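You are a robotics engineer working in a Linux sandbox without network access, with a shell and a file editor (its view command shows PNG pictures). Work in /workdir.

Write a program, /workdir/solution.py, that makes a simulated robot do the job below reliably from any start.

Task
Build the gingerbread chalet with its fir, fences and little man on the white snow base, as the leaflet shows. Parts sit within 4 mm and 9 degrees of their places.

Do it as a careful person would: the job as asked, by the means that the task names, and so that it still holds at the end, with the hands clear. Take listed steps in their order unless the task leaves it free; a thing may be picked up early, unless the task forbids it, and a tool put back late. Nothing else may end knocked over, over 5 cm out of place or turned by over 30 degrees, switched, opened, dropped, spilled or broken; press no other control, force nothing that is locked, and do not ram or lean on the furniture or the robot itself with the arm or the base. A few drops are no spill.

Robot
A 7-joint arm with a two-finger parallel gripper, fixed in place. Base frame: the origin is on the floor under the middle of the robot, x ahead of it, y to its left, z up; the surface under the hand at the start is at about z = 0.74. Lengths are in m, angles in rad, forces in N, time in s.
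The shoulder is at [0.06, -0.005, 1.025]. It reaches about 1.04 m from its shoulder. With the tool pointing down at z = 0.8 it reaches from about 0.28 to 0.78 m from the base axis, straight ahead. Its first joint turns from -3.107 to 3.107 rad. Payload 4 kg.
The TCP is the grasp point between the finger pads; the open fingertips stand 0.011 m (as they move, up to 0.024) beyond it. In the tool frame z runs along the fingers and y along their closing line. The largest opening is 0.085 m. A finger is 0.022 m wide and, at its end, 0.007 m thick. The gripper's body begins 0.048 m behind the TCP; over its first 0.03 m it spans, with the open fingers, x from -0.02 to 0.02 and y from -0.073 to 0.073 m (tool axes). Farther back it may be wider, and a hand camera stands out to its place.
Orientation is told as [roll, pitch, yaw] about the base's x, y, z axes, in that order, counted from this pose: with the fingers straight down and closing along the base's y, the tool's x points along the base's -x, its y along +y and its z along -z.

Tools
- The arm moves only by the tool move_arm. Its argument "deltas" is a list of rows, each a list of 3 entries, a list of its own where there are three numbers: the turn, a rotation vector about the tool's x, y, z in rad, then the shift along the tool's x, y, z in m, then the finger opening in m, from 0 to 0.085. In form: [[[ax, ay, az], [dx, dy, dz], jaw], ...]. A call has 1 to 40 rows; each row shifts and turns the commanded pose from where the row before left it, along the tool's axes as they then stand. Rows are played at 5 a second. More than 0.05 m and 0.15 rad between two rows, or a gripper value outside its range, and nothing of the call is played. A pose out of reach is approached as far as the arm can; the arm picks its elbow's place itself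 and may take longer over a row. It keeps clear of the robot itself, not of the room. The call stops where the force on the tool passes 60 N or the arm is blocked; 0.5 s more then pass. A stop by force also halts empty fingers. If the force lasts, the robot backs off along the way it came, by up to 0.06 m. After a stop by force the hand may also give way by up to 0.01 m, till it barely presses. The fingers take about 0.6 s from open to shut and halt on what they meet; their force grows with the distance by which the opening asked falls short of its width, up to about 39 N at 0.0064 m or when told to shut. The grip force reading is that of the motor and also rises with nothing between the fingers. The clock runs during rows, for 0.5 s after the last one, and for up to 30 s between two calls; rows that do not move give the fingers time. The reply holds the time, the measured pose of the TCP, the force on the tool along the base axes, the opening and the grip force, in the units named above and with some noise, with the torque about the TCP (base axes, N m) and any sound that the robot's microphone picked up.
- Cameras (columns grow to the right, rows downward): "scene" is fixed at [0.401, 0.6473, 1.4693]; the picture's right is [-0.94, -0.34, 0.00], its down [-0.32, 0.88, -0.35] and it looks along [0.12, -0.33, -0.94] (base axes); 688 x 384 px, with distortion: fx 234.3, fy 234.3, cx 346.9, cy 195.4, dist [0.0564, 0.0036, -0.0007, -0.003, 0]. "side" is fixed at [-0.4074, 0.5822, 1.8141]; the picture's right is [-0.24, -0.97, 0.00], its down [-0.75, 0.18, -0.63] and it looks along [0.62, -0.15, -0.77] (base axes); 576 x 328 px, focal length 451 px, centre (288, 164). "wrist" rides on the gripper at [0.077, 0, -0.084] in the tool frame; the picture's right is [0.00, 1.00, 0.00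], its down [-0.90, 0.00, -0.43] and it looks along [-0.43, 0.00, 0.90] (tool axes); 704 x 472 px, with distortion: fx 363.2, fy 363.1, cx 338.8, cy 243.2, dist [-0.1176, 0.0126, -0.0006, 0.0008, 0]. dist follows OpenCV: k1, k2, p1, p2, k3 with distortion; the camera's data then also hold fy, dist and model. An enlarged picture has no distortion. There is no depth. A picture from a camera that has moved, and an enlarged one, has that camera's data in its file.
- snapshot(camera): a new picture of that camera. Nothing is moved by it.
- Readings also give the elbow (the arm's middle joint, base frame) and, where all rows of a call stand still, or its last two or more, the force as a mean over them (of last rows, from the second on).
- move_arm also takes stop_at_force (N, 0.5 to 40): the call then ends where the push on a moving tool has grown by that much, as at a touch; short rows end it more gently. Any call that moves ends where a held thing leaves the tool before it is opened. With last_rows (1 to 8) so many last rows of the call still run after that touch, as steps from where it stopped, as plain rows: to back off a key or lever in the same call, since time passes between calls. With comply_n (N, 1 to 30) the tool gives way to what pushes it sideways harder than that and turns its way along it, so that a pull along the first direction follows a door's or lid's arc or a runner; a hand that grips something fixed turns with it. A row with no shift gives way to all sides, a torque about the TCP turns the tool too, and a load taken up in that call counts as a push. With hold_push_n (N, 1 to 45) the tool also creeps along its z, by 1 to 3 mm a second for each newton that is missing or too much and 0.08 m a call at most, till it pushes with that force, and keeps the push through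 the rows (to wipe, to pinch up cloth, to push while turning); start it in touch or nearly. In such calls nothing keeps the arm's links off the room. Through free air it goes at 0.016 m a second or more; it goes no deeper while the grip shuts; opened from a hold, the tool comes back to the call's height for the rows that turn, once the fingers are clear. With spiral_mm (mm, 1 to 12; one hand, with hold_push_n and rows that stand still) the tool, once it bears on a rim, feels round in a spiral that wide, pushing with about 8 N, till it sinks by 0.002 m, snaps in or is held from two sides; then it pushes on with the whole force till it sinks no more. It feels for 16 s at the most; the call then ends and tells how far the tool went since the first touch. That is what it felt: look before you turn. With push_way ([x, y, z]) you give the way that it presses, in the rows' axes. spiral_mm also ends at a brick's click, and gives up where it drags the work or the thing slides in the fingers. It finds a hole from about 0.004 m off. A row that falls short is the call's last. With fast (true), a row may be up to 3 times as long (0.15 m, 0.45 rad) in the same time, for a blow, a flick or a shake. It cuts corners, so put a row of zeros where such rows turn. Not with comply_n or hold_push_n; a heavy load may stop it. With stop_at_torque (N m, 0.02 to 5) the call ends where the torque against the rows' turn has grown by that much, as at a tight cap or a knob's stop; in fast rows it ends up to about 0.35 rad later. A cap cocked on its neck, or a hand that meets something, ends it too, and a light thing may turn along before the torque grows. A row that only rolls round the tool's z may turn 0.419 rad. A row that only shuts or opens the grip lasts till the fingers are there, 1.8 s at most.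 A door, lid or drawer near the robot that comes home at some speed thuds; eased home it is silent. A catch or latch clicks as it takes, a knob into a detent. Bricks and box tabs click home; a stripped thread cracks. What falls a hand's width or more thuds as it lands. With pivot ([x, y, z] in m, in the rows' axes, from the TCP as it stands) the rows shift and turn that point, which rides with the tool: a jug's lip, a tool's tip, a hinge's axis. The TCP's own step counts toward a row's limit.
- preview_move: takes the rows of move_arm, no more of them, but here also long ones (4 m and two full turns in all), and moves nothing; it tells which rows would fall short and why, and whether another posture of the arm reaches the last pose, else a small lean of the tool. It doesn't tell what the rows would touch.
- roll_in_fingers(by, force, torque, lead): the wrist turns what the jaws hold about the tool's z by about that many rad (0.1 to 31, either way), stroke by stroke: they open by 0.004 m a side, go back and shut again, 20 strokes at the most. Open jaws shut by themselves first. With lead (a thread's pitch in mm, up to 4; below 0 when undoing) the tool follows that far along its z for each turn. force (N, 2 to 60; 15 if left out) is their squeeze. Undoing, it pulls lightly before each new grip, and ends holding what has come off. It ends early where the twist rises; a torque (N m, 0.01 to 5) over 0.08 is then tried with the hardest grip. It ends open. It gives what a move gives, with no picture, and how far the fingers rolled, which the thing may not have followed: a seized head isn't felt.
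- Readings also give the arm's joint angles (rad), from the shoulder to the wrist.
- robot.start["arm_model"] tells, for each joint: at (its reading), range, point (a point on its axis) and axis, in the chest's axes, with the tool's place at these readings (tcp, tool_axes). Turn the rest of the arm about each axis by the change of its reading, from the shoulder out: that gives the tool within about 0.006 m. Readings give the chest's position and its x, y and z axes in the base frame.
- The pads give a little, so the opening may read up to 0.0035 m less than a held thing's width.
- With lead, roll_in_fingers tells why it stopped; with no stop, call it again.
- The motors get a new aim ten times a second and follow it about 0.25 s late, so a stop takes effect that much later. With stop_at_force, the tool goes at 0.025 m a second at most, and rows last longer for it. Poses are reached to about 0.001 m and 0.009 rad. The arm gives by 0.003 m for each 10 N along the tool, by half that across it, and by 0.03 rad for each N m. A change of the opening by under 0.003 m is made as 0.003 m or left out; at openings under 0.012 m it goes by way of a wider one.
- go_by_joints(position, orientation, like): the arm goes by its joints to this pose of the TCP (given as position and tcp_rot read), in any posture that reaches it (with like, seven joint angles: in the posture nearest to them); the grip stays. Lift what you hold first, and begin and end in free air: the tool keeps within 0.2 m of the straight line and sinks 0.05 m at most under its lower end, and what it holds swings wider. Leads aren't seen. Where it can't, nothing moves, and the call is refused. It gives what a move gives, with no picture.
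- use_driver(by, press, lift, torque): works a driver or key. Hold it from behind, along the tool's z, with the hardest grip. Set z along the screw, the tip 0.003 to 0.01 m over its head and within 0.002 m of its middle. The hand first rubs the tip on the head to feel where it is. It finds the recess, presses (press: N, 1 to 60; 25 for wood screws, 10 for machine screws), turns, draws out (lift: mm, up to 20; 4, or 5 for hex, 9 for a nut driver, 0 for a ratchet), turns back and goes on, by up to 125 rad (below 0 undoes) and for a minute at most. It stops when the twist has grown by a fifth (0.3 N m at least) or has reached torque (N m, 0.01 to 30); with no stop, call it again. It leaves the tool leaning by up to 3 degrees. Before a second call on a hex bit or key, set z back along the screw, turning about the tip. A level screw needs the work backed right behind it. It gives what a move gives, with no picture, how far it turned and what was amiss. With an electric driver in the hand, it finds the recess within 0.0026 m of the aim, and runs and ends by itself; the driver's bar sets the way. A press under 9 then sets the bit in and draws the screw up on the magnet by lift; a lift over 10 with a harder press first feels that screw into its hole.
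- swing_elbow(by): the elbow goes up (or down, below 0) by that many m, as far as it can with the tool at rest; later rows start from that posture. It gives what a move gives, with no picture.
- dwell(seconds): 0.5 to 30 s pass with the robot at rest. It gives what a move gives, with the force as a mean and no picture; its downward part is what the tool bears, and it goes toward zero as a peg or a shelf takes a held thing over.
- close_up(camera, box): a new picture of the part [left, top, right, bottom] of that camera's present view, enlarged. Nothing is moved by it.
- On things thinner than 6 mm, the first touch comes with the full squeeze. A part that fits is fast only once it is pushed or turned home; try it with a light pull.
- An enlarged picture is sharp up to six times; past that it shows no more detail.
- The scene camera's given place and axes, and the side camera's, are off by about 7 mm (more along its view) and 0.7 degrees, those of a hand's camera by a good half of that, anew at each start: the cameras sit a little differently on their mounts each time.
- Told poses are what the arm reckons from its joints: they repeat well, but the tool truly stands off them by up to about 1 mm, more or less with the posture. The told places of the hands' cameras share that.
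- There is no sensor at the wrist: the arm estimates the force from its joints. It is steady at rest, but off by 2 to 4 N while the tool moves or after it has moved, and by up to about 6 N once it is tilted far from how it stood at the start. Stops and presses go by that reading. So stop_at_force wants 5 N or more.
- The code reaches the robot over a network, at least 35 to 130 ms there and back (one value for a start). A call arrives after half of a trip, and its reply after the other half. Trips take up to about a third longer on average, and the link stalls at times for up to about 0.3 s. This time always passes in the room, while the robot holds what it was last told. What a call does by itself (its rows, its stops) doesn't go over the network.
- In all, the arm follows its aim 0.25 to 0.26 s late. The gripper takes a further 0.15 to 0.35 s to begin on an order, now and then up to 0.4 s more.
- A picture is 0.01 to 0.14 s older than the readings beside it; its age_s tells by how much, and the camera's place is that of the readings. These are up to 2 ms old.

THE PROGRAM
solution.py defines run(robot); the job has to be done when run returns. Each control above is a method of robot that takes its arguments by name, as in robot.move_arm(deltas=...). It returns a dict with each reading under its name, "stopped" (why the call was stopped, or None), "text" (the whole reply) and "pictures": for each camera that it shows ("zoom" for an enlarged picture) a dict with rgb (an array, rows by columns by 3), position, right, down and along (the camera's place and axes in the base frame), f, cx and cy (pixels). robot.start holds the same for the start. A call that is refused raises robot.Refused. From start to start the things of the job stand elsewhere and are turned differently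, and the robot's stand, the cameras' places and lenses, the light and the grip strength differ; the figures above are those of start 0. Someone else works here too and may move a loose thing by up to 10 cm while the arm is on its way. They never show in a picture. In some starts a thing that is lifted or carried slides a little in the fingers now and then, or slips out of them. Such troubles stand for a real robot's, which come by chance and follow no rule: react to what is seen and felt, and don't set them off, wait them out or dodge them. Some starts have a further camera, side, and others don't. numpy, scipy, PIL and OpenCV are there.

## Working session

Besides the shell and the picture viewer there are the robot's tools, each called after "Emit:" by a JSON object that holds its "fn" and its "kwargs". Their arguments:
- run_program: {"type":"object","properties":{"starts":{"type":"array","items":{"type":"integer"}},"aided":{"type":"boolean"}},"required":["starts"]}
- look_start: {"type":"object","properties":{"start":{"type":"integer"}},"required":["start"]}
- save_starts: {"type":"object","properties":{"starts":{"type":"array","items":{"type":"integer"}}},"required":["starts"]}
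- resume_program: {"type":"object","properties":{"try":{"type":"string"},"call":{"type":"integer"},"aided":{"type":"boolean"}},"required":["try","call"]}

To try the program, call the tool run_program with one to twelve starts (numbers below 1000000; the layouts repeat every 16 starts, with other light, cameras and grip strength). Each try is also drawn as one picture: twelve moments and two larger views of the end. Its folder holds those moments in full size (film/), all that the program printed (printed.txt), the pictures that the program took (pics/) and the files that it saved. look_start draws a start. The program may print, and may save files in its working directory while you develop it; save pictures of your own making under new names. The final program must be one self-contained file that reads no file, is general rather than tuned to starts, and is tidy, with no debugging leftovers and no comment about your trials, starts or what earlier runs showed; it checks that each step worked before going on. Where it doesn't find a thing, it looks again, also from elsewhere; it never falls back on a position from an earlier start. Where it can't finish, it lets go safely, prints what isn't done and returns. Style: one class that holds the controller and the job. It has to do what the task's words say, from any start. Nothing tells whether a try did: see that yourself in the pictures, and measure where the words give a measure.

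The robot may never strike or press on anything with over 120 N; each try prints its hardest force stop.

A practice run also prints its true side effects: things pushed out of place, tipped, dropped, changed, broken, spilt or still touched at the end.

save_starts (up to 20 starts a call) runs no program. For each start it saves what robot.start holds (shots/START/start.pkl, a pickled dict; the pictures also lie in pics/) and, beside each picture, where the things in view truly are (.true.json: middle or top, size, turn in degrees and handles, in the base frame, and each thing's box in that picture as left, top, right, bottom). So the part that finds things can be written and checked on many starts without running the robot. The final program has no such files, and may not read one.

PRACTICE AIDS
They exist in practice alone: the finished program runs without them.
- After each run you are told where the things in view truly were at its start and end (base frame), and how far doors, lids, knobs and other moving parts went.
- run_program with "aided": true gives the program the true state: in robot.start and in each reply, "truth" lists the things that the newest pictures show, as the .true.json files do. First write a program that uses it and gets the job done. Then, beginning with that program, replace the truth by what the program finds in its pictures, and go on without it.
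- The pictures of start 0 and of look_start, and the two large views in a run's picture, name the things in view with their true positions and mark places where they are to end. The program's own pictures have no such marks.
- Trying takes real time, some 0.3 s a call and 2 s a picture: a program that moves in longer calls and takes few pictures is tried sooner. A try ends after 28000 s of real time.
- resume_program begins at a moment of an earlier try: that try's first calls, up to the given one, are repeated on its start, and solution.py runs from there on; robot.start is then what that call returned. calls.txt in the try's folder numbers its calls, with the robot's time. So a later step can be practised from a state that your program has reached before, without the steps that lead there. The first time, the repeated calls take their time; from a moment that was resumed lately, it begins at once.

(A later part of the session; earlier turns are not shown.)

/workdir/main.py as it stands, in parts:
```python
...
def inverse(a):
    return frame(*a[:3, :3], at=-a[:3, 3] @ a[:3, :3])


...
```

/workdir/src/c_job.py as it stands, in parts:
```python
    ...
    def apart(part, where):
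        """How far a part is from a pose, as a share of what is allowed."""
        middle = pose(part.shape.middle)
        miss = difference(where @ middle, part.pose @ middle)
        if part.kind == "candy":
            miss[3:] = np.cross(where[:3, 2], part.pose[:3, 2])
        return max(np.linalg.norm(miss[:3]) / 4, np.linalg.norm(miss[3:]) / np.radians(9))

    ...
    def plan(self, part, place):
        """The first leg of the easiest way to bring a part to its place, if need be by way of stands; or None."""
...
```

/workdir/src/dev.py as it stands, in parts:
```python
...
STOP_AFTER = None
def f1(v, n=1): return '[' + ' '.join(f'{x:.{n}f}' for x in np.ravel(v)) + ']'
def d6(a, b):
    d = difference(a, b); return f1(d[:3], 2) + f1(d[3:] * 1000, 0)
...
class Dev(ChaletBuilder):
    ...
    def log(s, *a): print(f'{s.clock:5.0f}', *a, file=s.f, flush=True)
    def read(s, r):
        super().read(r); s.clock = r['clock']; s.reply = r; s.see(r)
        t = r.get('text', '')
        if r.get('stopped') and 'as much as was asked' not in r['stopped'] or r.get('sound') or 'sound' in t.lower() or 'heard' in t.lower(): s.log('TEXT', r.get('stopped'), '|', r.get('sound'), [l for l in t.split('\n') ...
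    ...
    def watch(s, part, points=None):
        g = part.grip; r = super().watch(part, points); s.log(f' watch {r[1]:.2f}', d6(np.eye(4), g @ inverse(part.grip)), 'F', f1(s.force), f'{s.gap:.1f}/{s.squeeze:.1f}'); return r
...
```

```bash
cd /workdir && cat src/c_job.py
```

```text
    def outline_of(self, body, grow=8.0):
        """Points that frame a body in a picture."""
        corners = carry(body.pose, body.shape.corners)
        return np.vstack([corners + grow * np.array(way) for way in product((-1, 1), repeat=3)])

    def outlooks(self, part):
        """Up to two tool poses, well apart, from which the camera sees much of a part."""
        middle, things = carry(part.pose, part.shape.middle), self.obstacles(part)
        size, found = part.shape.high - part.shape.low, []
        for heading in np.linspace(-2.4, 2.4, 9):
            tool = self.vantage(middle, 190, heading, 0.7)
            if tool is not None:
                eye = (tool @ self.mount)[:3, 3]
                ray, sight = unit(middle - eye), carry(part.pose, part.shape.points[::9]) - eye
                free = first_hits(things, eye, unit(sight))[1] > np.linalg.norm(sight, axis=1) - 2
                area = abs(ray @ part.pose[:3, :3]) @ (size.min() / size)
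                turn = np.linalg.norm(difference(self.tool, tool)[3:])
                found.append(Record(merit=free.mean() * (area + 0.3) - 0.03 * turn, ray=ray, tool=tool))
        found.sort(key=lambda each: -each.merit)
        return [each.tool for each in found[:1] + [each for each in found if each.ray @ found[0].ray < 0.75][:1]]

    def find_at(self, part, where):
        """Looks whether a part is at or near a pose, from one side and in doubt from two."""
        part.pose, views = where, []
        for tool, shift, turn in zip(self.outlooks(part), (1.5, 6), (0.025, 0.15)):
            part.pose = where
            if self.travel(tool, WIDEST):
                views.append(self.look(self.outline_of(part, 15)))
            spread = np.r_[[shift] * 3, turn, turn, turn * (part.kind != "candy")]
            if self.fit(part, views, spread, 3.5 * shift, part.shape.middle) > 0.6:
                if len(views) == 2 or self.apart(part, where) < 0.5:
                    return True
        return False

    @staticmethod
    def apart(part, where):
        """How far a part is from a pose, as a share of what is allowed."""
        middle = pose(part.shape.middle)
        miss = difference(where @ middle, part.pose @ middle)
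        if part.kind == "candy":
            miss[3:] = np.cross(where[:3, 2], part.pose[:3, 2])
        return max(np.linalg.norm(miss[:3]) / 4, np.linalg.norm(miss[3:]) / np.radians(9))

    def locate(self, part, guesses):
        """Finds a part, trying the likely poses first. Tells whether it did."""
        part.lost = not any(self.find_at(part, where) for where in guesses)
        return not part.lost

    # ------------------------------------------------------------------------------ planning

    @staticmethod
    def grips(kind):
        """The ways to hold a part, each with a cost, the tool's pose in the part's axes and the width held."""
        thickness = 2 * SHAPES[kind].high[2]
        tilts = np.radians(np.arange(-60, 61, 10))
        x_axis, y_axis, z_axis = np.eye(3)
        holds = []
        if kind == "candy":
            holds = [(abs(tilt) + 0.1 * k, x_axis, (0, 0, 0), tilt, depth - pad_corner(tilt), 2 * CANDY_RADIUS)
                     for tilt in tilts for k, depth in enumerate((3.5, 2.2))]
        for cost, spot, depths in FACE_GRIPS.get(kind, ()):
            holds += [(cost + 0.1 * k + abs(tilt), z_axis, (*spot, 0), tilt, depth, thickness)
                      for tilt in tilts for k, depth in enumerate(depths)]
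        for cost, spot, width, depths in EDGE_GRIPS.get(kind, ()):
            holds += [(cost + 0.1 * k + abs(tilt), x_axis, (0, *spot), tilt, depth, width)
                      for tilt in tilts for k, depth in enumerate(depths)]
        if kind == "roof":
            holds += [(0.5 + 0.2 * k + 0.3 * abs(tilt), y_axis, (-3 * np.sin(tilt), 39, pad_corner(tilt) - depth),
                       tilt, 0, ROOF_WIDTH) for tilt in tilts for k, depth in enumerate((8, 3.3, 2.2))]
        for (cost, closing, spot, tilt, depth, width), side in product(holds, (-1, 1)):
            way = pose(turn=closing * tilt)[:3, :3] @ -(z_axis if closing is y_axis else y_axis)
            tool = frame(np.cross(side * closing, way), side * closing, way, spot + (depth - fingertip(width)) * way)
            askew = tool[2 if closing is y_axis else 1, 0] * (-0.3 if closing is y_axis else 1.5)
            yield Record(cost=cost + max(0.0, askew), tool=tool, width=width)

    def goals(self, part, place):
        """The spots at which a part is in this place on the base.

        A spot has a seat (y leads out of it), the part's stance in the seat's axes and the gates on the way in.
        """
        stance = inverse(UPRIGHT) if part.kind == "roof" else np.eye(4)
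        return [Record(seat=self.base.pose @ each @ inverse(stance), stance=stance, gates=GATES[part.kind], place=each)
                for each in ([place, place @ ABOUT_FACE] if part.kind in TWO_FACED else [place])]

    def stopovers(self, part):
        """The spots at which a part can be set down in an empty stand, to be gripped anew."""
        stances, gates = [np.eye(4)], [gate(RAIL_HEIGHT, (0, 0, part.shape.high[2]), lean=0.26, room=2.2)]
        if part.kind == "roof":
            stances += [pose((side * 39, 58, 0), (0, 0, side * np.pi / 2)) for side in (-1, 1)]
        stands = [other.stand for other in self.parts if other is part or other.place is not None
                  and (part.kind, other.kind) in (("roof", "roof"), ("roof", "wall"))]
        return [Record(seat=stand @ facing, stance=stance, gates=gates * (part.kind != "candy"), place=None)
                for stand, facing, stance in product(stands, (np.eye(4), ABOUT_FACE), stances)]

    def origin(self, part, place):
        """The spot at which a part is now."""
        spot = min(self.stopovers(part) + self.goals(part, place),
                   key=lambda spot: self.apart(part, spot.seat @ spot.stance))
        if self.apart(part, spot.seat @ spot.stance) > 4:
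            spot = Record(seat=pose(part.pose[:3, 3]) @ UPRIGHT, gates=[])
        return Record(seat=spot.seat, stance=inverse(spot.seat) @ part.pose, gates=spot.gates, place=None)

    @staticmethod
    def entry(spot):
        """The distance from a spot within which a part must keep to its way."""
        return max([0.0] + [each.height for each in spot.gates])

    def effort(self, part, spot, grip, things):
        """How awkward a grip is on a part at a spot (a cost), or None where it is out of reach or has no room."""
        where, way, entry = spot.seat @ spot.stance, spot.seat[:3, 1], self.entry(spot)
        lifted = [shifted(where @ grip.tool, way * by) for by in (entry / 2, entry + HOVER)]
        backed = [where @ grip.tool @ pose((0, 0, -by)) for by in (0, 20, BACK_OFF)]
        postures, steepness = [], -backed[0][2, 2]
        if steepness < 0.4:
            return None
        for end in (backed[0], lifted[-1], backed[-1]):
            postures.append(self.posture(end))
            if postures[-1] is None:
                return None
        opened = min(WIDEST, grip.width + (TAKING_ROOM if spot.place is None else LEAVING_ROOM))
        room, itself = 4.5, [solid(part.shape, where)]
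        for poses, gap, bodies in ((backed, opened, things + itself), ([backed[0]] + lifted, grip.width, things)):
            for end in poses:
                room = clearance(hand(end, gap), bodies, room)
                if room < 1.5:
                    return None
        strain = max(max(0.0, 0.5 - q[3]) + max(0.0, q[5] - 1.8) + max(0.0, abs(q[6]) - 2.6) for q in postures)
        eye = (lifted[-1] @ self.mount)[:3, 3]
        sight = carry(where, part.shape.points[::20]) + way * (entry + 2) - eye
        hidden = (first_hits(things, eye, unit(sight))[1] < np.linalg.norm(sight, axis=1) - 3).mean()
        return (0.1 * (4.5 - room) + 0.3 * strain + 0.005 * abs(postures[0][6]) + 2 * hidden
                + 2 * max(0.0, 0.65 - steepness))

    def plan(self, part, place):
        """The first leg of the easiest way to bring a part to its place, if need be by way of stands; or None."""
        things, grips = self.obstacles(part), sorted(self.grips(part.kind), key=lambda grip: grip.cost)
        spots = [self.origin(part, place)] + self.goals(part, place)
        onward = dict.fromkeys(range(1, len(spots)), 0.0)
        stops = range(len(spots), len(spots) + len(self.stopovers(part)))
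        spots += self.stopovers(part)
        effort = lru_cache(None)(lambda spot, k: self.effort(part, spots[spot], grips[k], things))

        def leg(known, other):
            best = (np.inf, 0)
            for k, grip in enumerate(grips):
                if grip.cost < best[0] and effort(known, k) is not None and effort(other, k) is not None:
                    best = min(best, (grip.cost + effort(known, k) + effort(other, k), k))
            return best

        for _ in range(3):
            cost, k, spot = min((first + rest, k, spot) for spot, rest in onward.items() for first, k in [leg(0, spot)])
            if cost < np.inf:
                return Record(cost=cost, grip=grips[k].tool, width=grips[k].width, origin=spots[0], goal=spots[spot])
            onward = {stop: min(2 + rest + leg(spot, stop)[0] for spot, rest in onward.items()) for stop in stops}
            onward = {stop: rest for stop, rest in onward.items() if rest < np.inf}
            if not onward:
                break
        return None

    def best_order(self, parts, places):
        """The order of a step's places in which its parts are the easiest to put in."""
        def cost(order):
            poses, total = [part.pose for part in parts], 0.0
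            for part, place in zip(parts, order):
                plan = self.plan(part, place)
                total += plan.cost if plan else 100.0
                part.pose, part.place = self.base.pose @ place, place
            for part, where in zip(parts, poses):
                part.pose, part.place = where, None
            return total

        return min((places, places[::-1]), key=cost) if len(places) > 1 else places

    # ------------------------------------------------------------------------------ handling

    def grasp(self, part, width):
        """Shuts the fingers on a part, again and again, till they hold it lightly. Tells whether they do.

        The parts break or dent under a full grip, and the force that one closing gives scatters.
        """
        for attempt in range(18):
            self.set_jaw(width - (0.75 if part.kind.endswith("fir") else 0.8))
            if self.squeeze >= (3.2 if width < 12 else 2.3) - 0.15 * max(0, attempt - 6):
                return abs(self.gap - width) < 2
            self.set_jaw(width + 5)
        return False

    def holds(self):
        return self.held is not None and self.squeeze > 0.6

    def pick(self, part, plan, sure):
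        """Takes a part with the planned grip and lifts it clear. Tells whether the hand holds it."""
        back = pose((0, 0, -BACK_OFF))
        if not self.travel(part.pose @ plan.grip @ back, plan.width + TAKING_ROOM):
            return False
        spread = (2, 0.3, 2, 0.02, 0.02, 0) if part.kind != "candy" else (2, 0.5, 2, 0, 0.02, 0)
        spread = abs(plan.origin.stance[:3, :3].T) @ np.reshape(spread, (2, 3)).T
        if self.fit(part, [self.look(self.outline_of(part))], spread.T.ravel(), 7) < (0.25 if sure else 0.5):
            return False
        take = part.pose @ plan.grip
        if not (self.follow([take @ back]) and self.follow([take], step=10, stop_at_force=10)
                and self.settle(take, 0.8) and self.grasp(part, plan.width)):
            self.let_go(plan.width)
            return False
        miss = difference(take, self.tool) * (1, 0, 1, 0, 1, 0)
        self.held, part.grip, part.place = part, plan.grip @ pose(miss[:3], miss[3:]), None
        self.pull_out(part, plan.origin)
        return self.holds()

    def pull_out(self, part, spot):
        """Takes the held part clear of a spot, the way that it goes in."""
        height = carry(inverse(spot.seat), (self.aim @ inverse(part.grip) @ inverse(spot.stance))[:3, 3])[1]
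        self.follow([shifted(self.aim, spot.seat[:3, 1] * max(0.0, self.entry(spot) + HOVER - height))], step=6)

    def let_go(self, width):
        """Opens the fingers and draws them back."""
        self.set_jaw(width + LEAVING_ROOM)
        self.held = None
        self.follow([self.aim @ pose((0, 0, -BACK_OFF))], step=12)

    def watch(self, part, points=None):
        """Looks how the held part sits in the fingers. Gives the view and how the part has moved, in its own axes."""
        before, outline = part.grip, self.outline_of(solid(part.shape, self.tool @ inverse(part.grip)), 5)
        view = self.look(outline if points is None else np.vstack([outline, points]))
        closing, tried = np.argmax(abs(before[:3, 1])), []
        for sliding in (1.5, 5):
            spread = np.r_[[sliding] * 3, [0.006] * 3]
            spread[[closing, closing + 3]] = 0.4, sliding / 50
            part.pose = self.tool @ inverse(before)
            support = self.fit(part, [view], spread, 2 + 2.2 * sliding, before[:3, 3])
            tried.append((support - 0.05 * sliding, part.pose))
            if support > 0.7:
                break
        part.pose = max(tried, key=lambda each: each[0])[1]
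        part.grip = inverse(part.pose) @ self.tool
        return view, before @ inverse(part.grip)

    def study(self, part, goal, reach):
        """Looks at the held part and the base in one picture, so that their errors cancel."""
        view, _ = self.watch(part, self.outline_of(solid(part.shape, goal.seat @ goal.stance), 25))
        if goal.place is not None:
            self.fit(self.base, [view], (1.5, 1.5, 0.3, 0.001, 0.001, 0.01), reach)
            goal.seat = self.base.pose @ goal.place @ inverse(goal.stance)

    @staticmethod
    def holding(part, goal, where):
        """The tool's pose that has the held part at this pose in the axes of its seat."""
        return goal.seat @ where @ goal.stance @ part.grip

    def threading(self, part, goal, tight, aside):
        """The tool's poses that take the held part up to a gate and through it, leaning as far as there is room."""
        things = self.obstacles(part)
        end = np.sign((goal.stance @ part.grip @ self.mount)[0, 3])
        for share, face in product((1.0, 0.7, 0.4, 0.0), tight.faces):
            corner = tight.corner * (end, 1, face)
            towards = tight.room * np.array([end * tight.wall * (tight.tilt > 0), 0, face * (share * tight.lean > 0)])

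            def dipped(depth, along, across, tilt, lean):
                at = corner + aside + (0, tight.height - depth, tight.beside) + towards * (along, 0, across)
                turn = pose(turn=(face * lean * share * tight.lean, 0, 0)) @ pose(turn=(0, 0, -end * tilt * tight.tilt))
                return self.holding(part, goal, pose(at) @ turn @ pose(-corner))

            lowest = dipped(2, 0, 0, 1, 1)
            if self.posture(lowest) is not None and clearance(hand(lowest, self.gap), things) > 2.5:
                break
        stages = [(-3, 0, 0, 0, 0), (-3, -1, -1, 1, 1), (1.4, -1, -1, 1, 1)]
        if tight.tilt:
            stages += [(1.4, 0.7, -1, 1, 1), (1.6, 0.5, -1, 0, 1)]
        if share * tight.lean:
            stages += [(1.6, 0.25, 0.5, 0, 1), (3.0, 0.15, 0.35, 0, 0)]
        stages = np.array(stages + [(3.5, 0, 0, 0, 0)])
        legs = []
        for before, after in zip(stages, stages[1:]):
            count = int(abs(after - before) @ (0.4, 0, 0, 20 * tight.tilt, 20 * tight.lean)) + 1
            legs.append([dipped(*stage) for stage in np.linspace(before, after, count + 1)[1:]])
        return [dipped(*stages[0])] + legs[0], [tool for leg in legs[1:] for tool in leg + leg[-1:]]

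    def went_in(self, part, goal, path):
        """Follows a path into a spot. Tells whether the part went along and was not pushed back in the fingers."""
        if not self.follow(path, step=3, stop_at_force=10) or not self.holds():
            return False
        corners = part.shape.corners
        return abs((carry(self.watch(part)[1], corners) - corners) @ goal.stance[1, :3]).max() < 1.5

    def thread(self, part, goal, tight):
        """Takes the held part through a gate; where it doesn't go through, it tries anew a little aside."""
        for attempt in range(5):
            aside = self.random.normal(size=3) * (1, 0, 1) * min(0.3 * attempt, 0.7)
            approach, passage = self.threading(part, goal, tight, aside)
            if (self.follow(approach, step=8, stop_at_force=12) and self.settle(approach[-1], 0.5)
                    and self.went_in(part, goal, passage)):
                return True
            self.follow([shifted(self.aim, 6 * goal.seat[:3, 1])], step=3)
            if not self.holds():
                break
            self.study(part, goal, 2)
        return False

    def put(self, part, goal):
        """Takes the held part to a spot and down into its seat. Tells whether it is there, still held."""
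        entry = self.entry(goal)
        if not self.travel(self.holding(part, goal, pose((0, entry + HOVER, 0)))) or not self.holds():
            return False
        self.study(part, goal, 6)
        self.follow([self.holding(part, goal, pose((0, entry + 5, 0)))], step=8)
        self.study(part, goal, 2)
        if all(self.thread(part, goal, tight) for tight in goal.gates):
            if self.went_in(part, goal, [self.holding(part, goal, pose((0, 0.5, 0)))]) or goal.place is None:
                return self.holds()
        self.pull_out(part, goal)
        return False

    def bring(self, part, place):
        """Brings a part to its place, starting anew after each mishap. Tells whether it is there."""
        for attempt in range(8):
            plan = self.plan(part, place)
            if plan is None:
                return False
            guesses = [plan.origin.seat @ plan.origin.stance]
            self.pick(part, plan, sure=attempt > 0)
            for goal in (plan.goal, plan.goal, plan.origin):
                if self.holds() and self.put(part, goal):
                    guesses.insert(0, goal.seat @ goal.stance)
                    break
            if self.held:
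                self.let_go(plan.width)
            if not self.locate(part, guesses):
                return False
            for goal in self.goals(part, place):
                if self.apart(part, goal.seat @ goal.stance) < 0.8:
                    part.place = goal.place
                    return True
        return False

    def build(self):
        if not self.survey():
            print("Not done: the snow base and its board were not found.")
            return
        for kind, _, _, places in STEPS:
            parts = [part for part in self.parts if part.kind == kind]
            for part, place in zip(parts, self.best_order(parts, places)):
                if not self.bring(part, place):
                    print("Not done:", part.kind)
        self.withdraw()


def run(robot):
    ChaletBuilder(robot).build()
```

```bash
cd /workdir && cat src/dev.py src/exp1.py mk.py off.py
```

```text
import pickle, time, traceback
STOP_AFTER = None
def f1(v, n=1): return '[' + ' '.join(f'{x:.{n}f}' for x in np.ravel(v)) + ']'
def d6(a, b):
    d = difference(a, b); return f1(d[:3], 2) + f1(d[3:] * 1000, 0)
def overlay(c, body, view):
    im = np.ascontiguousarray(view.rgb[:, :, ::-1]); e = c.edges(body, view, 1.2)
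    if e:
        ok = (e.strength[:, abs(np.linspace(-1, 1, 121) * e.span[0]) < max(.3, e.blur[0])].max(1) > .25)
        for (u, v), g in zip(project(view, e.points), ok):
            cv2.circle(im, (int(u * 16), int(v * 16)), 24, (0, 255, 0) if g else (255, 0, 255), -1, cv2.LINE_AA, 4)
    return im
class Resumed:
    def __init__(s, robot):
        first = pickle.load(open('/workdir/shots/0/start.pkl', 'rb'))
        print('resumed keys', sorted(robot.start))
        s.robot = robot; s.start = {**first, **robot.start, 'pictures': first['pictures']}
        s.wrist = robot.snapshot(camera='wrist'); s.start['pictures'] = {**first['pictures'], **s.wrist['pictures']}
    def __getattr__(s, n): return getattr(s.robot, n)
class Dev(ChaletBuilder):
    def __init__(s, robot):
        s.f = open('log.txt', 'w'); s.nfit = s.nlook = 0; s.clock = 0; s.truth = {}; s.ncall = -1; s.t0 = time.time()
        if 'arm_model' not in robot.start or 'wrist' not in robot.start.get('pictures', {}):
            robot = Resumed(robot)
        super().__init__(robot)
    def log(s, *a): print(f'{s.clock:5.0f}', *a, file=s.f, flush=True)
    def read(s, r):
        super().read(r); s.clock = r['clock']; s.reply = r; s.see(r)
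        t = r.get('text', '')
        if r.get('stopped') and 'as much as was asked' not in r['stopped'] or r.get('sound') or 'sound' in t.lower() or 'heard' in t.lower(): s.log('TEXT', r.get('stopped'), '|', r.get('sound'), [l for l in t.split('\n') if 'sound' in l.lower() or 'heard' in l.lower()])
    def see(s, r):
        s.ncall += 1
        if r.get('truth'): s.truth = r['truth']
    def view_of(s, picture, where=None):
        v = ChaletBuilder.view_of(picture, where); v.rgb = np.asarray(picture['rgb']); return v
    def look(s, points=None):
        v = super().look(points); s.ncall += 1; s.nlook += 1; v.n = s.nlook
        cv2.imwrite(f'L{v.n:03d}.png', v.rgb[:, :, ::-1]); return v
    def follow(s, path, jaw=None, step=35.0, rest=0, **o):
        ok = super().follow(path, jaw, step, rest, **o)
        if not ok or VERBOSE:
            s.log(f' mv c{s.ncall}', ok, f1(s.tool[:3, 3]), 'err', (f1(s.tool[:3, 3] - path[-1][:3, 3]) + f1(1000 * difference(path[-1], s.tool)[3:], 0)) if path else '', 'F', f1(s.force), f'gap {s.gap:.1f}', s.reply.get('finger_force'), o)
        return ok
    def state(s):
        return dict(board=s.board and s.board.pose, base=s.base and s.base.pose, parts=[(p.pose, p.place, p.lost, p.grip) for p in s.parts], rails=[r.pose for r in s.rails], mount=s.mount, held=([k for k, p in enumerate(s.parts) if p is s.held] + [None])[0])
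    def restore(s, path):
        st = pickle.load(open(path, 'rb'))['state']; s.mount = st['mount']
        s.board = solid(BOARD, st['board'], 'board'); s.base = solid(BASE, st['base'], 'snow'); s.lay_out()
        for p, (a, b, c, d) in zip(s.parts, st['parts']): p.pose, p.place, p.lost, p.grip = a, b, c, d
    def fit(s, body, views, spread, reach, pivot=(0, 0, 0)):
        name = 'base' if body is s.base else 'board' if body is s.board else body.kind
        who = name if name in ('base', 'board') else [k for k, p in enumerate(s.parts) if p is body][0]
        s.nfit += 1; before = body.pose
        pickle.dump(dict(state=s.state(), who=who, spread=spread, reach=reach, pivot=pivot, views=[dict(n=v.n, pose=v.pose, focal=v.focal, centre=v.centre, tool=v.tool, gap=s.gap) for v in views]), open(f'F{s.nfit:03d}.pk', 'wb'))
        r = super().fit(body, views, spread, reach, pivot)
        n = sum(len(e.points) for e in (s.edges(body, v, 1.2) for v in views) if e)
        s.log(f'fit{s.nfit} L{[v.n for v in views]} {name}{"*" if body is s.held else ""} {r:.2f}/{n}', d6(before, body.pose))
        if views: cv2.imwrite(f'F{s.nfit:03d}.jpg', overlay(s, body, views[0]))
        return r
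    def calibrate(s):
        m = s.mount; super().calibrate(); s.log('mount', d6(m, s.mount), 'base', f1(s.base.pose[:3, 3]))
    def settle(s, target, within):
        n = s.ncall; r = super().settle(target, within); s.log(' settle', s.ncall - n, f1(s.tool[:3, 3] - target[:3, 3]), f1(1000 * difference(target, s.tool)[3:], 0), 'F', f1(s.force)); return r
    def grasp(s, part, width):
        s.gr = []; r = super().grasp(part, width); s.log(' grasp', r, *s.gr); return r
    def set_jaw(s, jaw):
        super().set_jaw(jaw); s.gr = getattr(s, 'gr', []) + [f'{s.gap:.1f}/{s.squeeze:.1f}'] * int(s.squeeze > .3)
    def thread(s, part, goal, tight):
        s.log(f' THREAD c{s.ncall}', tight.height); r = super().thread(part, goal, tight); s.log(' THREAD ->', r); return r
    def watch(s, part, points=None):
        g = part.grip; r = super().watch(part, points); s.log(f' watch {r[1]:.2f}', d6(np.eye(4), g @ inverse(part.grip)), 'F', f1(s.force), f'{s.gap:.1f}/{s.squeeze:.1f}'); return r
    def pick(s, part, plan):
        g = plan.grip; s.log(f'PICK c{s.ncall}', part.kind, f1(g[:3, 3], 0), f1(g[:3, 2], 2), f1(g[:3, 0], 2), f'cost {plan.cost:.2f}', plan.goal.place is not None, f'real {time.time() - s.t0:.0f}')
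        return super().pick(part, plan)
    def put(s, part, plan):
        s.log(f'PUT c{s.ncall}', part.kind); r = super().put(part, plan); s.log('PUT ->', r)
        if STOP_AFTER == part.kind: raise KeyboardInterrupt
        return r
VERBOSE = False
def run(robot):
    c = Dev(robot)
    try: c.build()
    except KeyboardInterrupt: pass
    except Exception: c.log(traceback.format_exc()); print(traceback.format_exc()[-600:])
    c.log('END', f'real {time.time() - c.t0:.0f}')

def run(robot):
    c = Dev(robot); c.restore('/workdir/runs/010_start0/F009.pk'); c.survey = lambda: True
    try: c.build()
    except KeyboardInterrupt: pass
    except Exception: c.log(traceback.format_exc()); print(traceback.format_exc()[-600:])
    c.log('END', f'real {time.time() - c.t0:.0f}')
import sys
main=''.join(open('src/'+f).read() for f in ('a_geo.py','b_cls.py','c_job.py'))
open('main.py','w').write(main)
extra=''.join(open('src/'+f+'.py').read() for f in sys.argv[1:])
open('solution.py','w').write(main+extra)
import pickle,sys,cv2,numpy as np
import main
from main import *
from mont import mont
class R:
    def __init__(s,n=0): s.start=pickle.load(open(f'shots/{n}/start.pkl','rb'))
def load(run,n):
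    d=pickle.load(open(f'runs/{run}/F{n:03d}.pk','rb')); st=d['state']
    c=ChaletBuilder(R()); c.mount=st['mount']
    c.base=solid(BASE,st['base'],'snow')
    if st['board'] is not None:
        c.board=solid(BOARD,st['board'],'board'); c.lay_out()
        for p,(a,b,l,g) in zip(c.parts,st['parts']): p.pose,p.place,p.lost,p.grip=a,b,l,g
    views=[]
    for v in d['views']:
        rgb=cv2.imread(f"runs/{run}/L{v['n']:03d}.png")[:,:,::-1]
        w=c.view_of(dict(rgb=rgb,f=v['focal'],cx=v['centre'][0]+.5,cy=v['centre'][1]+.5),v['pose']); w.rgb=rgb; w.tool=v['tool']; w.gap=v['gap']; w.hand=hand(v['tool'],v['gap'],False); views.append(w)
    body=c.base if d['who']=='base' else c.board if d['who']=='board' else c.parts[d['who']]
    if st.get('held') is not None: c.held=c.parts[st['held']]
    return c,body,views,d
def wire(view,bodies,k=1.5,im=None):
    if im is None: im=cv2.resize(np.ascontiguousarray(view.rgb[:,:,::-1]),None,fx=k,fy=k,interpolation=cv2.INTER_CUBIC)
    for body in bodies:
        s=body.shape
        for loop in s.loops:
            for z,col in ((s.low[2],(255,255,0)),(s.high[2],(0,255,255))):
                p=(project(view,carry(body.pose,np.c_[loop,np.full(len(loop),z)]))+.5)*k-.5
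                cv2.polylines(im,[np.int32(p*16)],True,col,1,cv2.LINE_AA,4)
    return im
def f1(v,n=1): return '['+' '.join(f'{x:.{n}f}' for x in np.ravel(v))+']'
def d6(a,b):
    d=difference(a,b); return f1(d[:3],2)+f1(d[3:]*1000,0)
def overlay(c,body,view,k=1.0):
    im=cv2.resize(np.ascontiguousarray(view.rgb[:,:,::-1]),None,fx=k,fy=k,interpolation=cv2.INTER_CUBIC); e=c.edges(body,view,1.2)
    if e:
        ok=(e.strength[:,abs(np.linspace(-1,1,121)*e.span[0])<max(.3,e.blur[0])].max(1)>.25)
        for (u,v),g in zip((project(view,e.points)+.5)*k-.5,ok): cv2.circle(im,(int(u*16),int(v*16)),20,(0,255,0) if g else (255,0,255),-1,cv2.LINE_AA,4)
    return im
```

```bash
cd /workdir && python3 - <<'EOF'
s=open('src/dev.py').read()
i=s.index("    def watch(s, part, points=None):")
j=s.index("VERBOSE = False")
s=s[:i]+'''    def watch(s, part, points=None):
        r = super().watch(part, points); s.log(f' watch', d6(np.eye(4), r[1]), 'F', f1(s.force), f'{s.gap:.1f}/{s.squeeze:.1f}'); return r
    def went_in(s, part, goal, path):
        r = super().went_in(part, goal, path)
        now = inverse(goal.seat) @ s.tool @ inverse(part.grip) @ inverse(goal.stance)
        s.log(' went_in', r, d6(np.eye(4), now)); return r
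    def find_at(s, part, where):
        r = super().find_at(part, where); s.log(f'FIND c{s.ncall}', part.kind, r, f'{s.apart(part, where):.2f}', d6(where, part.pose)); return r
    def pick(s, part, plan, sure):
        g = plan.grip; s.log(f'PICK c{s.ncall}', part.kind, f1(g[:3, 3], 0), f1(g[:3, 2], 2), f1(g[:3, 0], 2), f'cost {plan.cost:.2f}', plan.goal.place is not None, f'real {time.time() - s.t0:.0f}')
        r = super().pick(part, plan, sure); s.log('PICK ->', r); return r
    def put(s, part, goal):
        s.log(f'PUT c{s.ncall}', part.kind, goal.place is not None); r = super().put(part, goal); s.log('PUT ->', r)
        if STOP_AFTER == part.kind: raise KeyboardInterrupt
        return r
    def bring(s, part, place):
        r = super().bring(part, place); s.log(f'BRING c{s.ncall}', part.kind, r); return r
'''+s[j:]
open('src/dev.py','w').write(s)
EOF
python3 mk.py dev exp1 && python3 -c "import solution"
```

```text
(no output)
```

Emit:
{"fn": "resume_program", "kwargs": {"try": "010_start0", "call": 38}}

```text
start 0: the program ran to its end; ended at 1270 s after 783 calls; force stops 0; side effects: none; picture: runs/023_start0/film.png
truly, at the start (base frame, m): snow base middle [0.442, 0.343, 0.765], turned -45.0 degrees; gingerbread gable middle [0.322, 0.506, 0.805], turned -45.0 degrees; gingerbread wall middle [0.244, 0.428, 0.781], turned -45.0 degrees; gingerbread roof middle [0.223, 0.576, 0.791], turned -45.0 degrees; white chocolate fence middle [0.619, 0.095, 0.772], turned -45.0 degrees; gingerbread gable middle [0.361, 0.544, 0.805], turned -45.0 degrees; gingerbread wall middle [0.283, 0.467, 0.781], turned -45.0 degrees; gingerbread roof middle [0.265, 0.619, 0.791], turned -45.0 degrees; white chocolate fence middle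 [0.658, 0.134, 0.772], turned -45.0 degrees; candy stick middle [0.173, 0.527, 0.766], turned -116.0 degrees; chocolate door middle [0.697, 0.173, 0.779], turned -45.0 degrees; fir half with a split top middle [0.594, 0.233, 0.79], turned -45.0 degrees; fir half with a split foot middle [0.633, 0.272, 0.799], turned -45.0 degrees; gingerbread man middle [0.534, 0.173, 0.787], turned -45.0 degrees; chalet board middle [0.435, 0.336, 0.752], turned -45.0 degrees
truly, at the end (base frame, m): snow base middle [0.442, 0.343, 0.765], turned -45.0 degrees; gingerbread gable middle [0.471, 0.413, 0.819], turned -45.0 degrees; gingerbread wall middle [0.471, 0.357, 0.795], turned -135.0 degrees; gingerbread roof middle [0.465, 0.364, 0.847], turned 45.0 degrees; white chocolate fence middle [0.337, 0.349, 0.786], turned -45.0 degrees; gingerbread gable middle [0.414, 0.357, 0.819], turned 135.0 degrees; gingerbread wall middle [0.414, 0.414, 0.795], turned -135.0 degrees; gingerbread roof middle [0.379, 0.47, 0.778], turned -138.0 degrees; white chocolate fence middle [0.405, 0.281, 0.786], turned -45.0 degrees; candy stick middle [0.429, 0.398, 0.863], turned 135.0 degrees; chocolate door middle [0.404, 0.348, 0.793], turned -45.0 degrees; fir half with a split top middle [0.522, 0.312, 0.804], turned -45.0 degrees; fir half with a split foot middle [0.522, 0.312, 0.813], turned 45.0 degrees; gingerbread man middle [0.462, 0.253, 0.801], turned -45.0 degrees; chalet board middle [0.435, 0.336, 0.752], turned -45.0 degrees; chalet leaflet middle [0.624, 0.587, 0.873], turned -51.0 degrees
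resumed keys ['0.81 times; it has an f, cx and cy of its own', 'arm_model', 'chest axes', 'chest position', 'clock', 'elbow', 'finger_force', 'finger_gap', 'ft_force', 'joint angles', 'pictures', 'position', 'stopped', 'tcp_rot', 'text', 'wrist_torque']
Not done: door
Not done: roof
Not done: candy
```

```bash
cd /workdir && grep -E "PICK|PUT|BRING|FIND|TEXT|END|THREAD ->" runs/023_start0/log.txt | cut -c1-170
```

```text
   60 PICK c0 gable [0 87 0] [0.00 -1.00 0.00] [-1.00 0.00 0.00] cost 0.01 True real 1
   76 PICK -> True
   76 PUT c10 gable True
  105  THREAD -> True
  108 PUT -> False
  108 PUT c30 gable True
  121  THREAD -> True
  124 PUT -> False
  124 PUT c42 gable False
  151  THREAD -> True
  152 PUT -> True
  161 FIND c68 gable True 0.30 [-0.21 -0.62 -1.03][0 11 0]
  161 PICK c68 gable [0 87 0] [0.00 -1.00 0.00] [-1.00 0.00 0.00] cost 0.01 True real 119
  187 PICK -> True
  187 PUT c89 gable True
  208  THREAD -> True
  211 PUT -> False
  211 PUT c103 gable True
  223  THREAD -> True
  224 PUT -> True
  234 FIND c120 gable True 0.32 [-0.38 0.25 1.31][-3 -5 3]
  234 BRING c120 gable True
  234 PICK c120 gable [0 87 0] [0.00 -1.00 0.00] [-1.00 0.00 0.00] cost 0.01 True real 206
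  260 PICK -> True
  260 PUT c141 gable True
  296  THREAD -> True
  297 PUT -> True
  315 FIND c175 gable True 0.20 [-0.69 -0.33 -0.73][4 -10 -4]
  315 BRING c175 gable True
  315 PICK c175 wall [0 53 0] [0.00 -1.00 0.00] [-1.00 0.00 0.00] cost 0.01 True real 290
  341 PICK -> True
  341 PUT c185 wall True
  358  THREAD -> True
  361  THREAD -> True
  368  THREAD -> True
  369 PUT -> True
  381 FIND c214 wall True 0.11 [-0.36 -0.20 -0.16][-1 8 0]
  381 BRING c214 wall True
  381 PICK c214 wall [0 53 0] [0.00 -1.00 0.00] [-1.00 0.00 0.00] cost 0.01 True real 351
  422 PICK -> True
  422 PUT c242 wall True
  436  THREAD -> True
  441  THREAD -> True
  451  THREAD -> True
  452 PUT -> True
  464 FIND c273 wall True 0.04 [-0.02 -0.12 -0.10][-1 1 -1]
  464 BRING c273 wall True
  464 PICK c273 door [0 51 13] [0.00 -0.94 -0.34] [0.00 0.34 -0.94] cost 3.08 True real 432
  483 PICK -> True
  483 PUT c282 door True
  503  THREAD -> True
  504 PUT -> True
  536 FIND c307 door False 0.71 [2.03 1.07 -1.47][-11 -1 3]
  570 FIND c318 door False 0.96 [0.93 -0.50 4.66][-33 -37 11]
  570 BRING c318 door False
  570 PICK c318 roof [0 65 0] [0.00 -1.00 0.00] [1.00 0.00 -0.00] cost 0.01 True real 519
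  599 PICK -> True
  599 PUT c328 roof True
  617  THREAD -> True
  619 PUT -> True
  629 FIND c351 roof True 0.33 [0.94 0.08 -0.94][-2 -15 3]
  629 BRING c351 roof True
  629 PICK c351 roof [10 62 0] [-0.64 -0.77 0.00] [0.77 -0.64 0.00] cost 4.48 False real 573
  640 PICK -> False
  659 FIND c362 roof True 0.31 [1.10 -0.48 0.16][-2 -0 -1]
  659 PICK c362 roof [10 62 0] [-0.64 -0.77 0.00] [0.77 -0.64 0.00] cost 4.48 False real 595
  699 PICK -> True
  699 PUT c383 roof False
  720  THREAD -> True
  721 PUT -> True
  731 FIND c402 roof True 0.28 [-0.68 0.68 0.39][4 3 0]
  731 PICK c402 roof [8 39 12] [-0.77 0.00 -0.64] [-0.64 0.00 0.77] cost 1.75 True real 664
  787 PICK -> False
  795 FIND c452 roof True 0.41 [-0.11 -0.72 -1.29][-4 -2 -3]
  795 PICK c452 roof [8 39 12] [-0.77 0.00 -0.64] [-0.64 0.00 0.77] cost 1.75 True real 726
  851 PICK -> False
  857 FIND c503 roof True 0.15 [0.04 0.14 -0.64][1 -1 0]
  857 PICK c503 roof [8 39 12] [-0.77 0.00 -0.64] [-0.64 0.00 0.77] cost 1.75 True real 784
  907 PICK -> True
  907 PUT c543 roof True
  919 PUT -> False
  938 FIND c559 roof False 2.10 [4.62 -5.13 -4.77][-1 100 1]
  938 BRING c559 roof False
  938 PICK c559 candy [0 23 0] [0.00 -1.00 0.00] [0.00 0.00 -1.00] cost 0.10 True real 862
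  956 PICK -> True
  956 PUT c571 candy True
  967 PUT -> True
  987 FIND c593 candy False 0.89 [-1.54 -2.08 2.43][6 -3 0]
 1010 FIND c603 candy False 0.00 [0.00 0.00 0.00][0 -0 0]
 1010 BRING c603 candy False
 1010 PICK c603 lower_fir [0 63 0] [0.00 -1.00 0.00] [1.00 0.00 -0.00] cost 0.08 True real 919
 1032 PICK -> True
 1032 PUT c618 lower_fir True
 1046  THREAD -> True
 1047 PUT -> True
 1058 FIND c638 lower_fir True 0.13 [-0.38 -0.26 -0.09][10 -5 -1]
 1058 BRING c638 lower_fir True
 1058 PICK c638 upper_fir [0 106 0] [0.00 -1.00 0.00] [1.00 0.00 -0.00] cost 0.11 True real 975
 1071 PICK -> True
 1071 PUT c648 upper_fir True
 1087  THREAD -> True
 1095  THREAD -> True
 1101  THREAD -> True
 1102 PUT -> True
 1112 FIND c676 upper_fir True 0.17 [-0.05 -0.31 1.22][-15 0 4]
 1112 BRING c676 upper_fir True
 1112 PICK c676 fence [-3 45 0] [0.17 -0.98 0.00] [-0.98 -0.17 0.00] cost 0.19 True real 1040
 1131 PICK -> True
 1131 PUT c685 fence True
 1152  THREAD -> True
 1154 PUT -> True
 1163 FIND c706 fence True 0.24 [-0.05 -0.80 0.44][5 -6 -9]
 1163 BRING c706 fence True
 1163 PICK c706 fence [0 40 0] [0.00 -1.00 0.00] [0.00 0.00 -1.00] cost 0.30 True real 1087
 1180 PICK -> True
 1180 PUT c716 fence True
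 1199  THREAD -> True
 1201 PUT -> True
 1209 FIND c736 fence True 0.24 [0.36 -0.70 0.29][13 8 2]
 1209 BRING c736 fence True
 1209 PICK c736 man [0 59 0] [0.00 -1.00 0.00] [1.00 0.00 -0.00] cost 0.01 True real 1133
 1233 PICK -> True
 1233 PUT c755 man True
 1246  THREAD -> True
 1248 PUT -> True
 1268 FIND c780 man True 0.39 [-0.62 -1.36 -0.65][3 -10 -1]
 1268 BRING c780 man True
 1270 END real 1196
```

View /workdir/runs/023_start0/film.png

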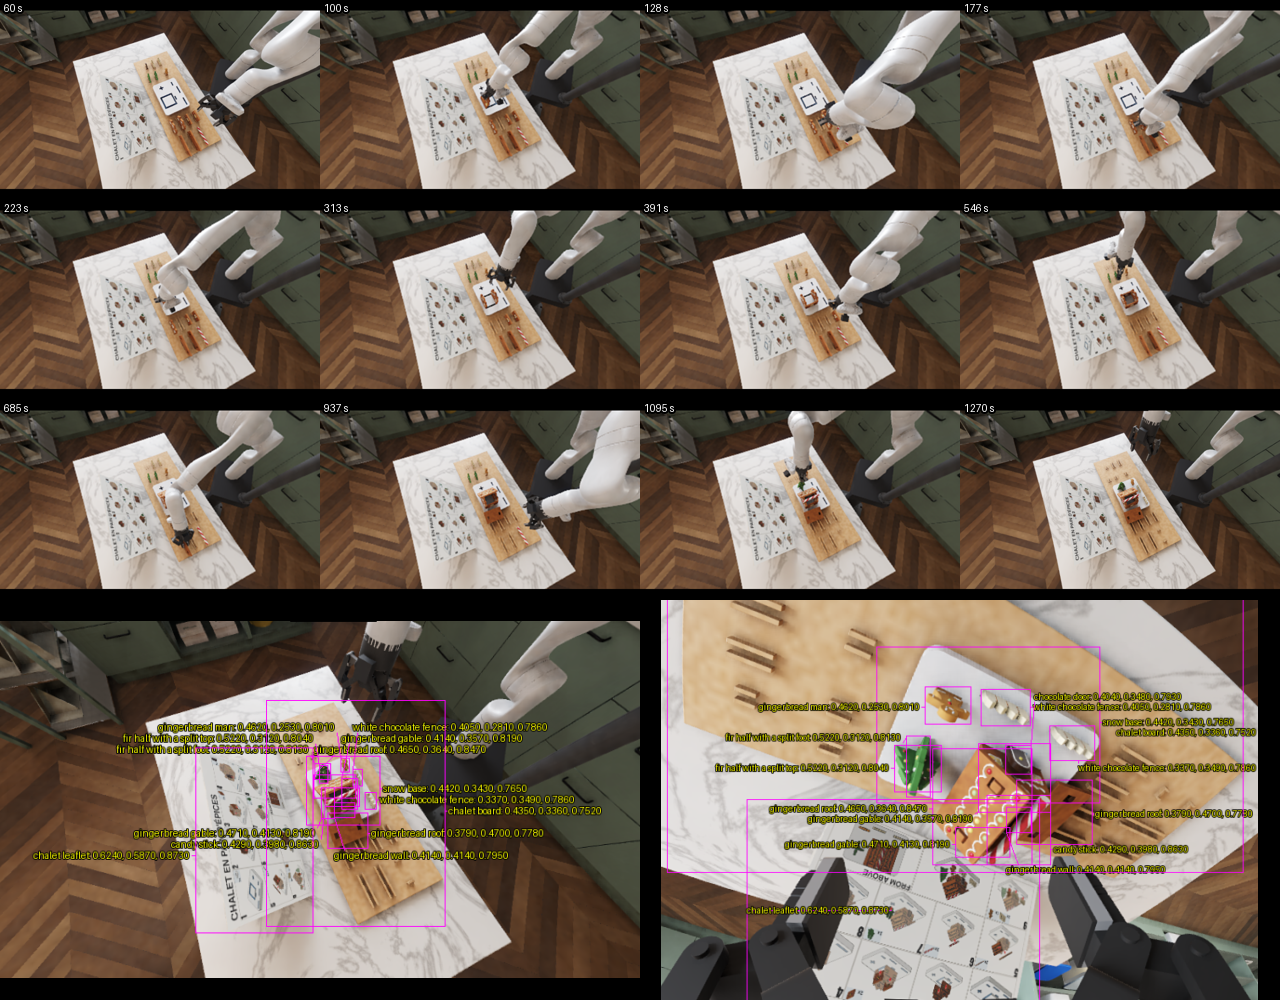

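```bash
cd /workdir && awk '$1>=60 && $1<=125' runs/023_start0/log.txt | cut -c1-150; echo ...; awk '$1>=464 && $1<=570' runs/023_start0/log.txt | cut -c1-150
```

```text
   60 PICK c0 gable [0 87 0] [0.00 -1.00 0.00] [-1.00 0.00 0.00] cost 0.01 True real 1
   69 fit1 L[1] gable 0.91/106 [1.01 0.02 0.50][-3 1 0]
   73  settle 0 [0.1 0.1 -0.5] [-1 2 -1] F [1.4 0.7 -2.2]
   74  grasp True 9.7/4.5
   76 PICK -> True
   76 PUT c10 gable True
   84 fit2 L[2] gable* 0.82/93 [3.29 -1.12 -0.17][3 1 28]
   84  watch [3.29 -1.12 -0.17][3 1 28] F [0.5 0.5 -1.0] 9.7/4.2
   84 fit3 L[2] base 0.99/579 [-0.12 0.25 -0.48][-0 0 -0]
   86 fit4 L[3] gable* 0.84/95 [-0.23 -0.02 0.07][-0 0 -3]
   86  watch [-0.23 -0.02 0.07][-0 0 -3] F [3.0 1.2 -2.3] 9.7/4.5
   86 fit5 L[3] base 0.96/527 [0.11 -0.19 -0.35][-0 -0 -1]
   86  THREAD c17 12.0
   88  settle 0 [-0.1 0.4 -0.1] [-1 -2 0] F [0.3 0.5 -3.0]
   94 fit6 L[4] gable* 0.82/111 [-1.97 0.52 0.04][-0 -0 -24]
   94  watch [-1.97 0.52 0.04][-0 -0 -24] F [-1.3 0.2 -1.0] 9.7/4.3
   94  went_in False [-2.68 8.91 -0.35][0 1 -27]
   95 fit7 L[5] gable* 0.82/111 [0.05 -0.20 0.05][-1 -1 -3]
   95  watch [0.05 -0.20 0.05][-1 -1 -3] F [-0.3 -0.1 -3.1] 9.7/4.4
   95 fit8 L[5] base 0.96/521 [0.08 -0.07 -0.14][-0 0 -0]
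  100  settle 2 [0.2 -0.4 0.2] [-5 -2 -4] F [1.0 0.1 -3.7]
  105 fit9 L[6] gable* 0.82/109 [-1.29 0.02 -0.27][5 -1 -19]
  105  watch [-1.29 0.02 -0.27][5 -1 -19] F [0.8 -1.5 -0.3] 9.7/4.1
  105  went_in True [-1.20 9.39 0.36][4 -1 -21]
  105  THREAD -> True
  106 fit10 L[7] gable* 0.77/107 [-3.96 -0.80 -0.09][2 0 -47]
  106  watch [-3.96 -0.80 -0.09][2 0 -47] F [1.2 -0.9 1.2] 9.7/4.2
  106  went_in False [-3.81 2.10 -0.36][1 -3 -47]
  108 PUT -> False
  108 PUT c30 gable True
  109 fit11 L[8] gable* 0.75/112 [-3.69 1.22 0.04][0 -0 -41]
  109  watch [-3.69 1.22 0.04][0 -0 -41] F [0.1 -0.5 -2.6] 9.7/4.5
  109 fit12 L[8] base 0.99/597 [0.14 0.00 0.11][-1 0 0]
  111 fit13 L[9] gable* 0.83/112 [-0.28 -0.13 0.02][0 -1 -10]
  111  watch [-0.28 -0.13 0.02][0 -1 -10] F [-0.4 1.8 -1.5] 9.7/3.9
  111 fit14 L[9] base 0.99/584 [0.05 -0.01 0.12][-0 0 1]
  111  THREAD c34 12.0
  115  settle 2 [-0.3 0.1 0.1] [1 2 -4] F [0.7 0.1 -3.0]
  121 fit15 L[10] gable* 0.81/110 [0.01 -0.16 0.07][-0 -0 -9]
  121  watch [0.01 -0.16 0.07][-0 -0 -9] F [1.6 0.0 -2.5] 9.7/3.8
  121  went_in True [0.03 8.58 0.11][-1 3 -7]
  121  THREAD -> True
  122 fit16 L[11] gable* 0.49/97 [1.23 0.00 -0.17][2 0 1]
  122 fit17 L[11] gable* 0.70/99 [5.63 1.25 -0.54][6 0 16]
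  122  watch [5.63 1.25 -0.54][6 0 16] F [1.6 -0.7 1.1] 9.7/3.8
  122  went_in False [5.79 3.06 -0.85][3 3 17]
  124 PUT -> False
  124 PUT c42 gable False
...
  464 fit80 L[53] wall 0.93/24 [-0.02 -0.12 -0.10][-1 1 -1]
  464 FIND c273 wall True 0.04 [-0.02 -0.12 -0.10][-1 1 -1]
  464 BRING c273 wall True
  464 PICK c273 door [0 51 13] [0.00 -0.94 -0.34] [0.00 0.34 -0.94] cost 3.08 True real 432
  477 fit81 L[54] door 0.73/28 [0.79 0.00 -0.52][4 -5 -0]
  481  settle 0 [-0.2 0.5 -0.6] [3 -2 -3] F [1.6 -0.3 -0.5]
  482  grasp True 28.1/3.3
  483 PICK -> True
  483 PUT c282 door True
  494 fit82 L[55] door* 1.00/14 [-0.08 -0.06 -0.36][4 0 -0]
  494  watch [-0.08 -0.06 -0.36][4 0 -0] F [2.1 0.0 -2.1] 28.1/3.3
  494 fit83 L[55] base 0.89/109 [0.11 0.22 -0.01][-0 0 1]
  495 fit84 L[56] door* 1.00/14 [-0.03 0.01 -0.16][3 0 -0]
  495  watch [-0.03 0.01 -0.16][3 0 -0] F [2.2 0.9 -0.7] 28.1/3.8
  495 fit85 L[56] base 0.85/109 [0.00 -0.09 -0.07][0 -0 -0]
  495  THREAD c289 12.0
  498  settle 0 [-0.4 -0.3 0.3] [-2 3 -2] F [2.5 0.6 -2.7]
  503 fit86 L[57] door* 0.00/5 [0.00 0.00 0.00][0 0 0]
  503 fit87 L[57] door* 0.00/5 [0.00 0.00 0.00][0 0 0]
  503  watch [0.00 0.00 -0.00][-0 -0 -0] F [0.3 -0.7 -3.1] 28.1/3.5
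  503  went_in True [-0.95 8.78 0.49][2 -2 -3]
  503  THREAD -> True
  504 fit88 L[58] door* 0.00/0 [0.00 0.00 0.00][0 0 0]
  504 fit89 L[58] door* 0.00/0 [0.00 0.00 0.00][0 0 0]
  504  watch [0.00 0.00 0.00][-0 -0 -0] F [0.8 -0.7 -2.6] 28.1/3.1
  504  went_in True [-0.35 0.59 -0.04][2 -0 -3]
  504 PUT -> True
  518 fit90 L[59] door 0.36/56 [0.03 -0.82 0.56][1 -4 -5]
  536 fit91 L[59, 60] door 0.42/116 [2.03 1.07 -1.47][-11 -1 3]
  536 FIND c307 door False 0.71 [2.03 1.07 -1.47][-11 -1 3]
  557 fit92 L[61] door 0.07/67 [0.58 0.00 0.00][-0 -1 4]
  570 fit93 L[61, 62] door 0.06/132 [0.93 -0.50 4.66][-33 -37 11]
  570 FIND c318 door False 0.96 [0.93 -0.50 4.66][-33 -37 11]
  570 BRING c318 door False
  570 PICK c318 roof [0 65 0] [0.00 -1.00 0.00] [1.00 0.00 -0.00] cost 0.01 True real 519
```

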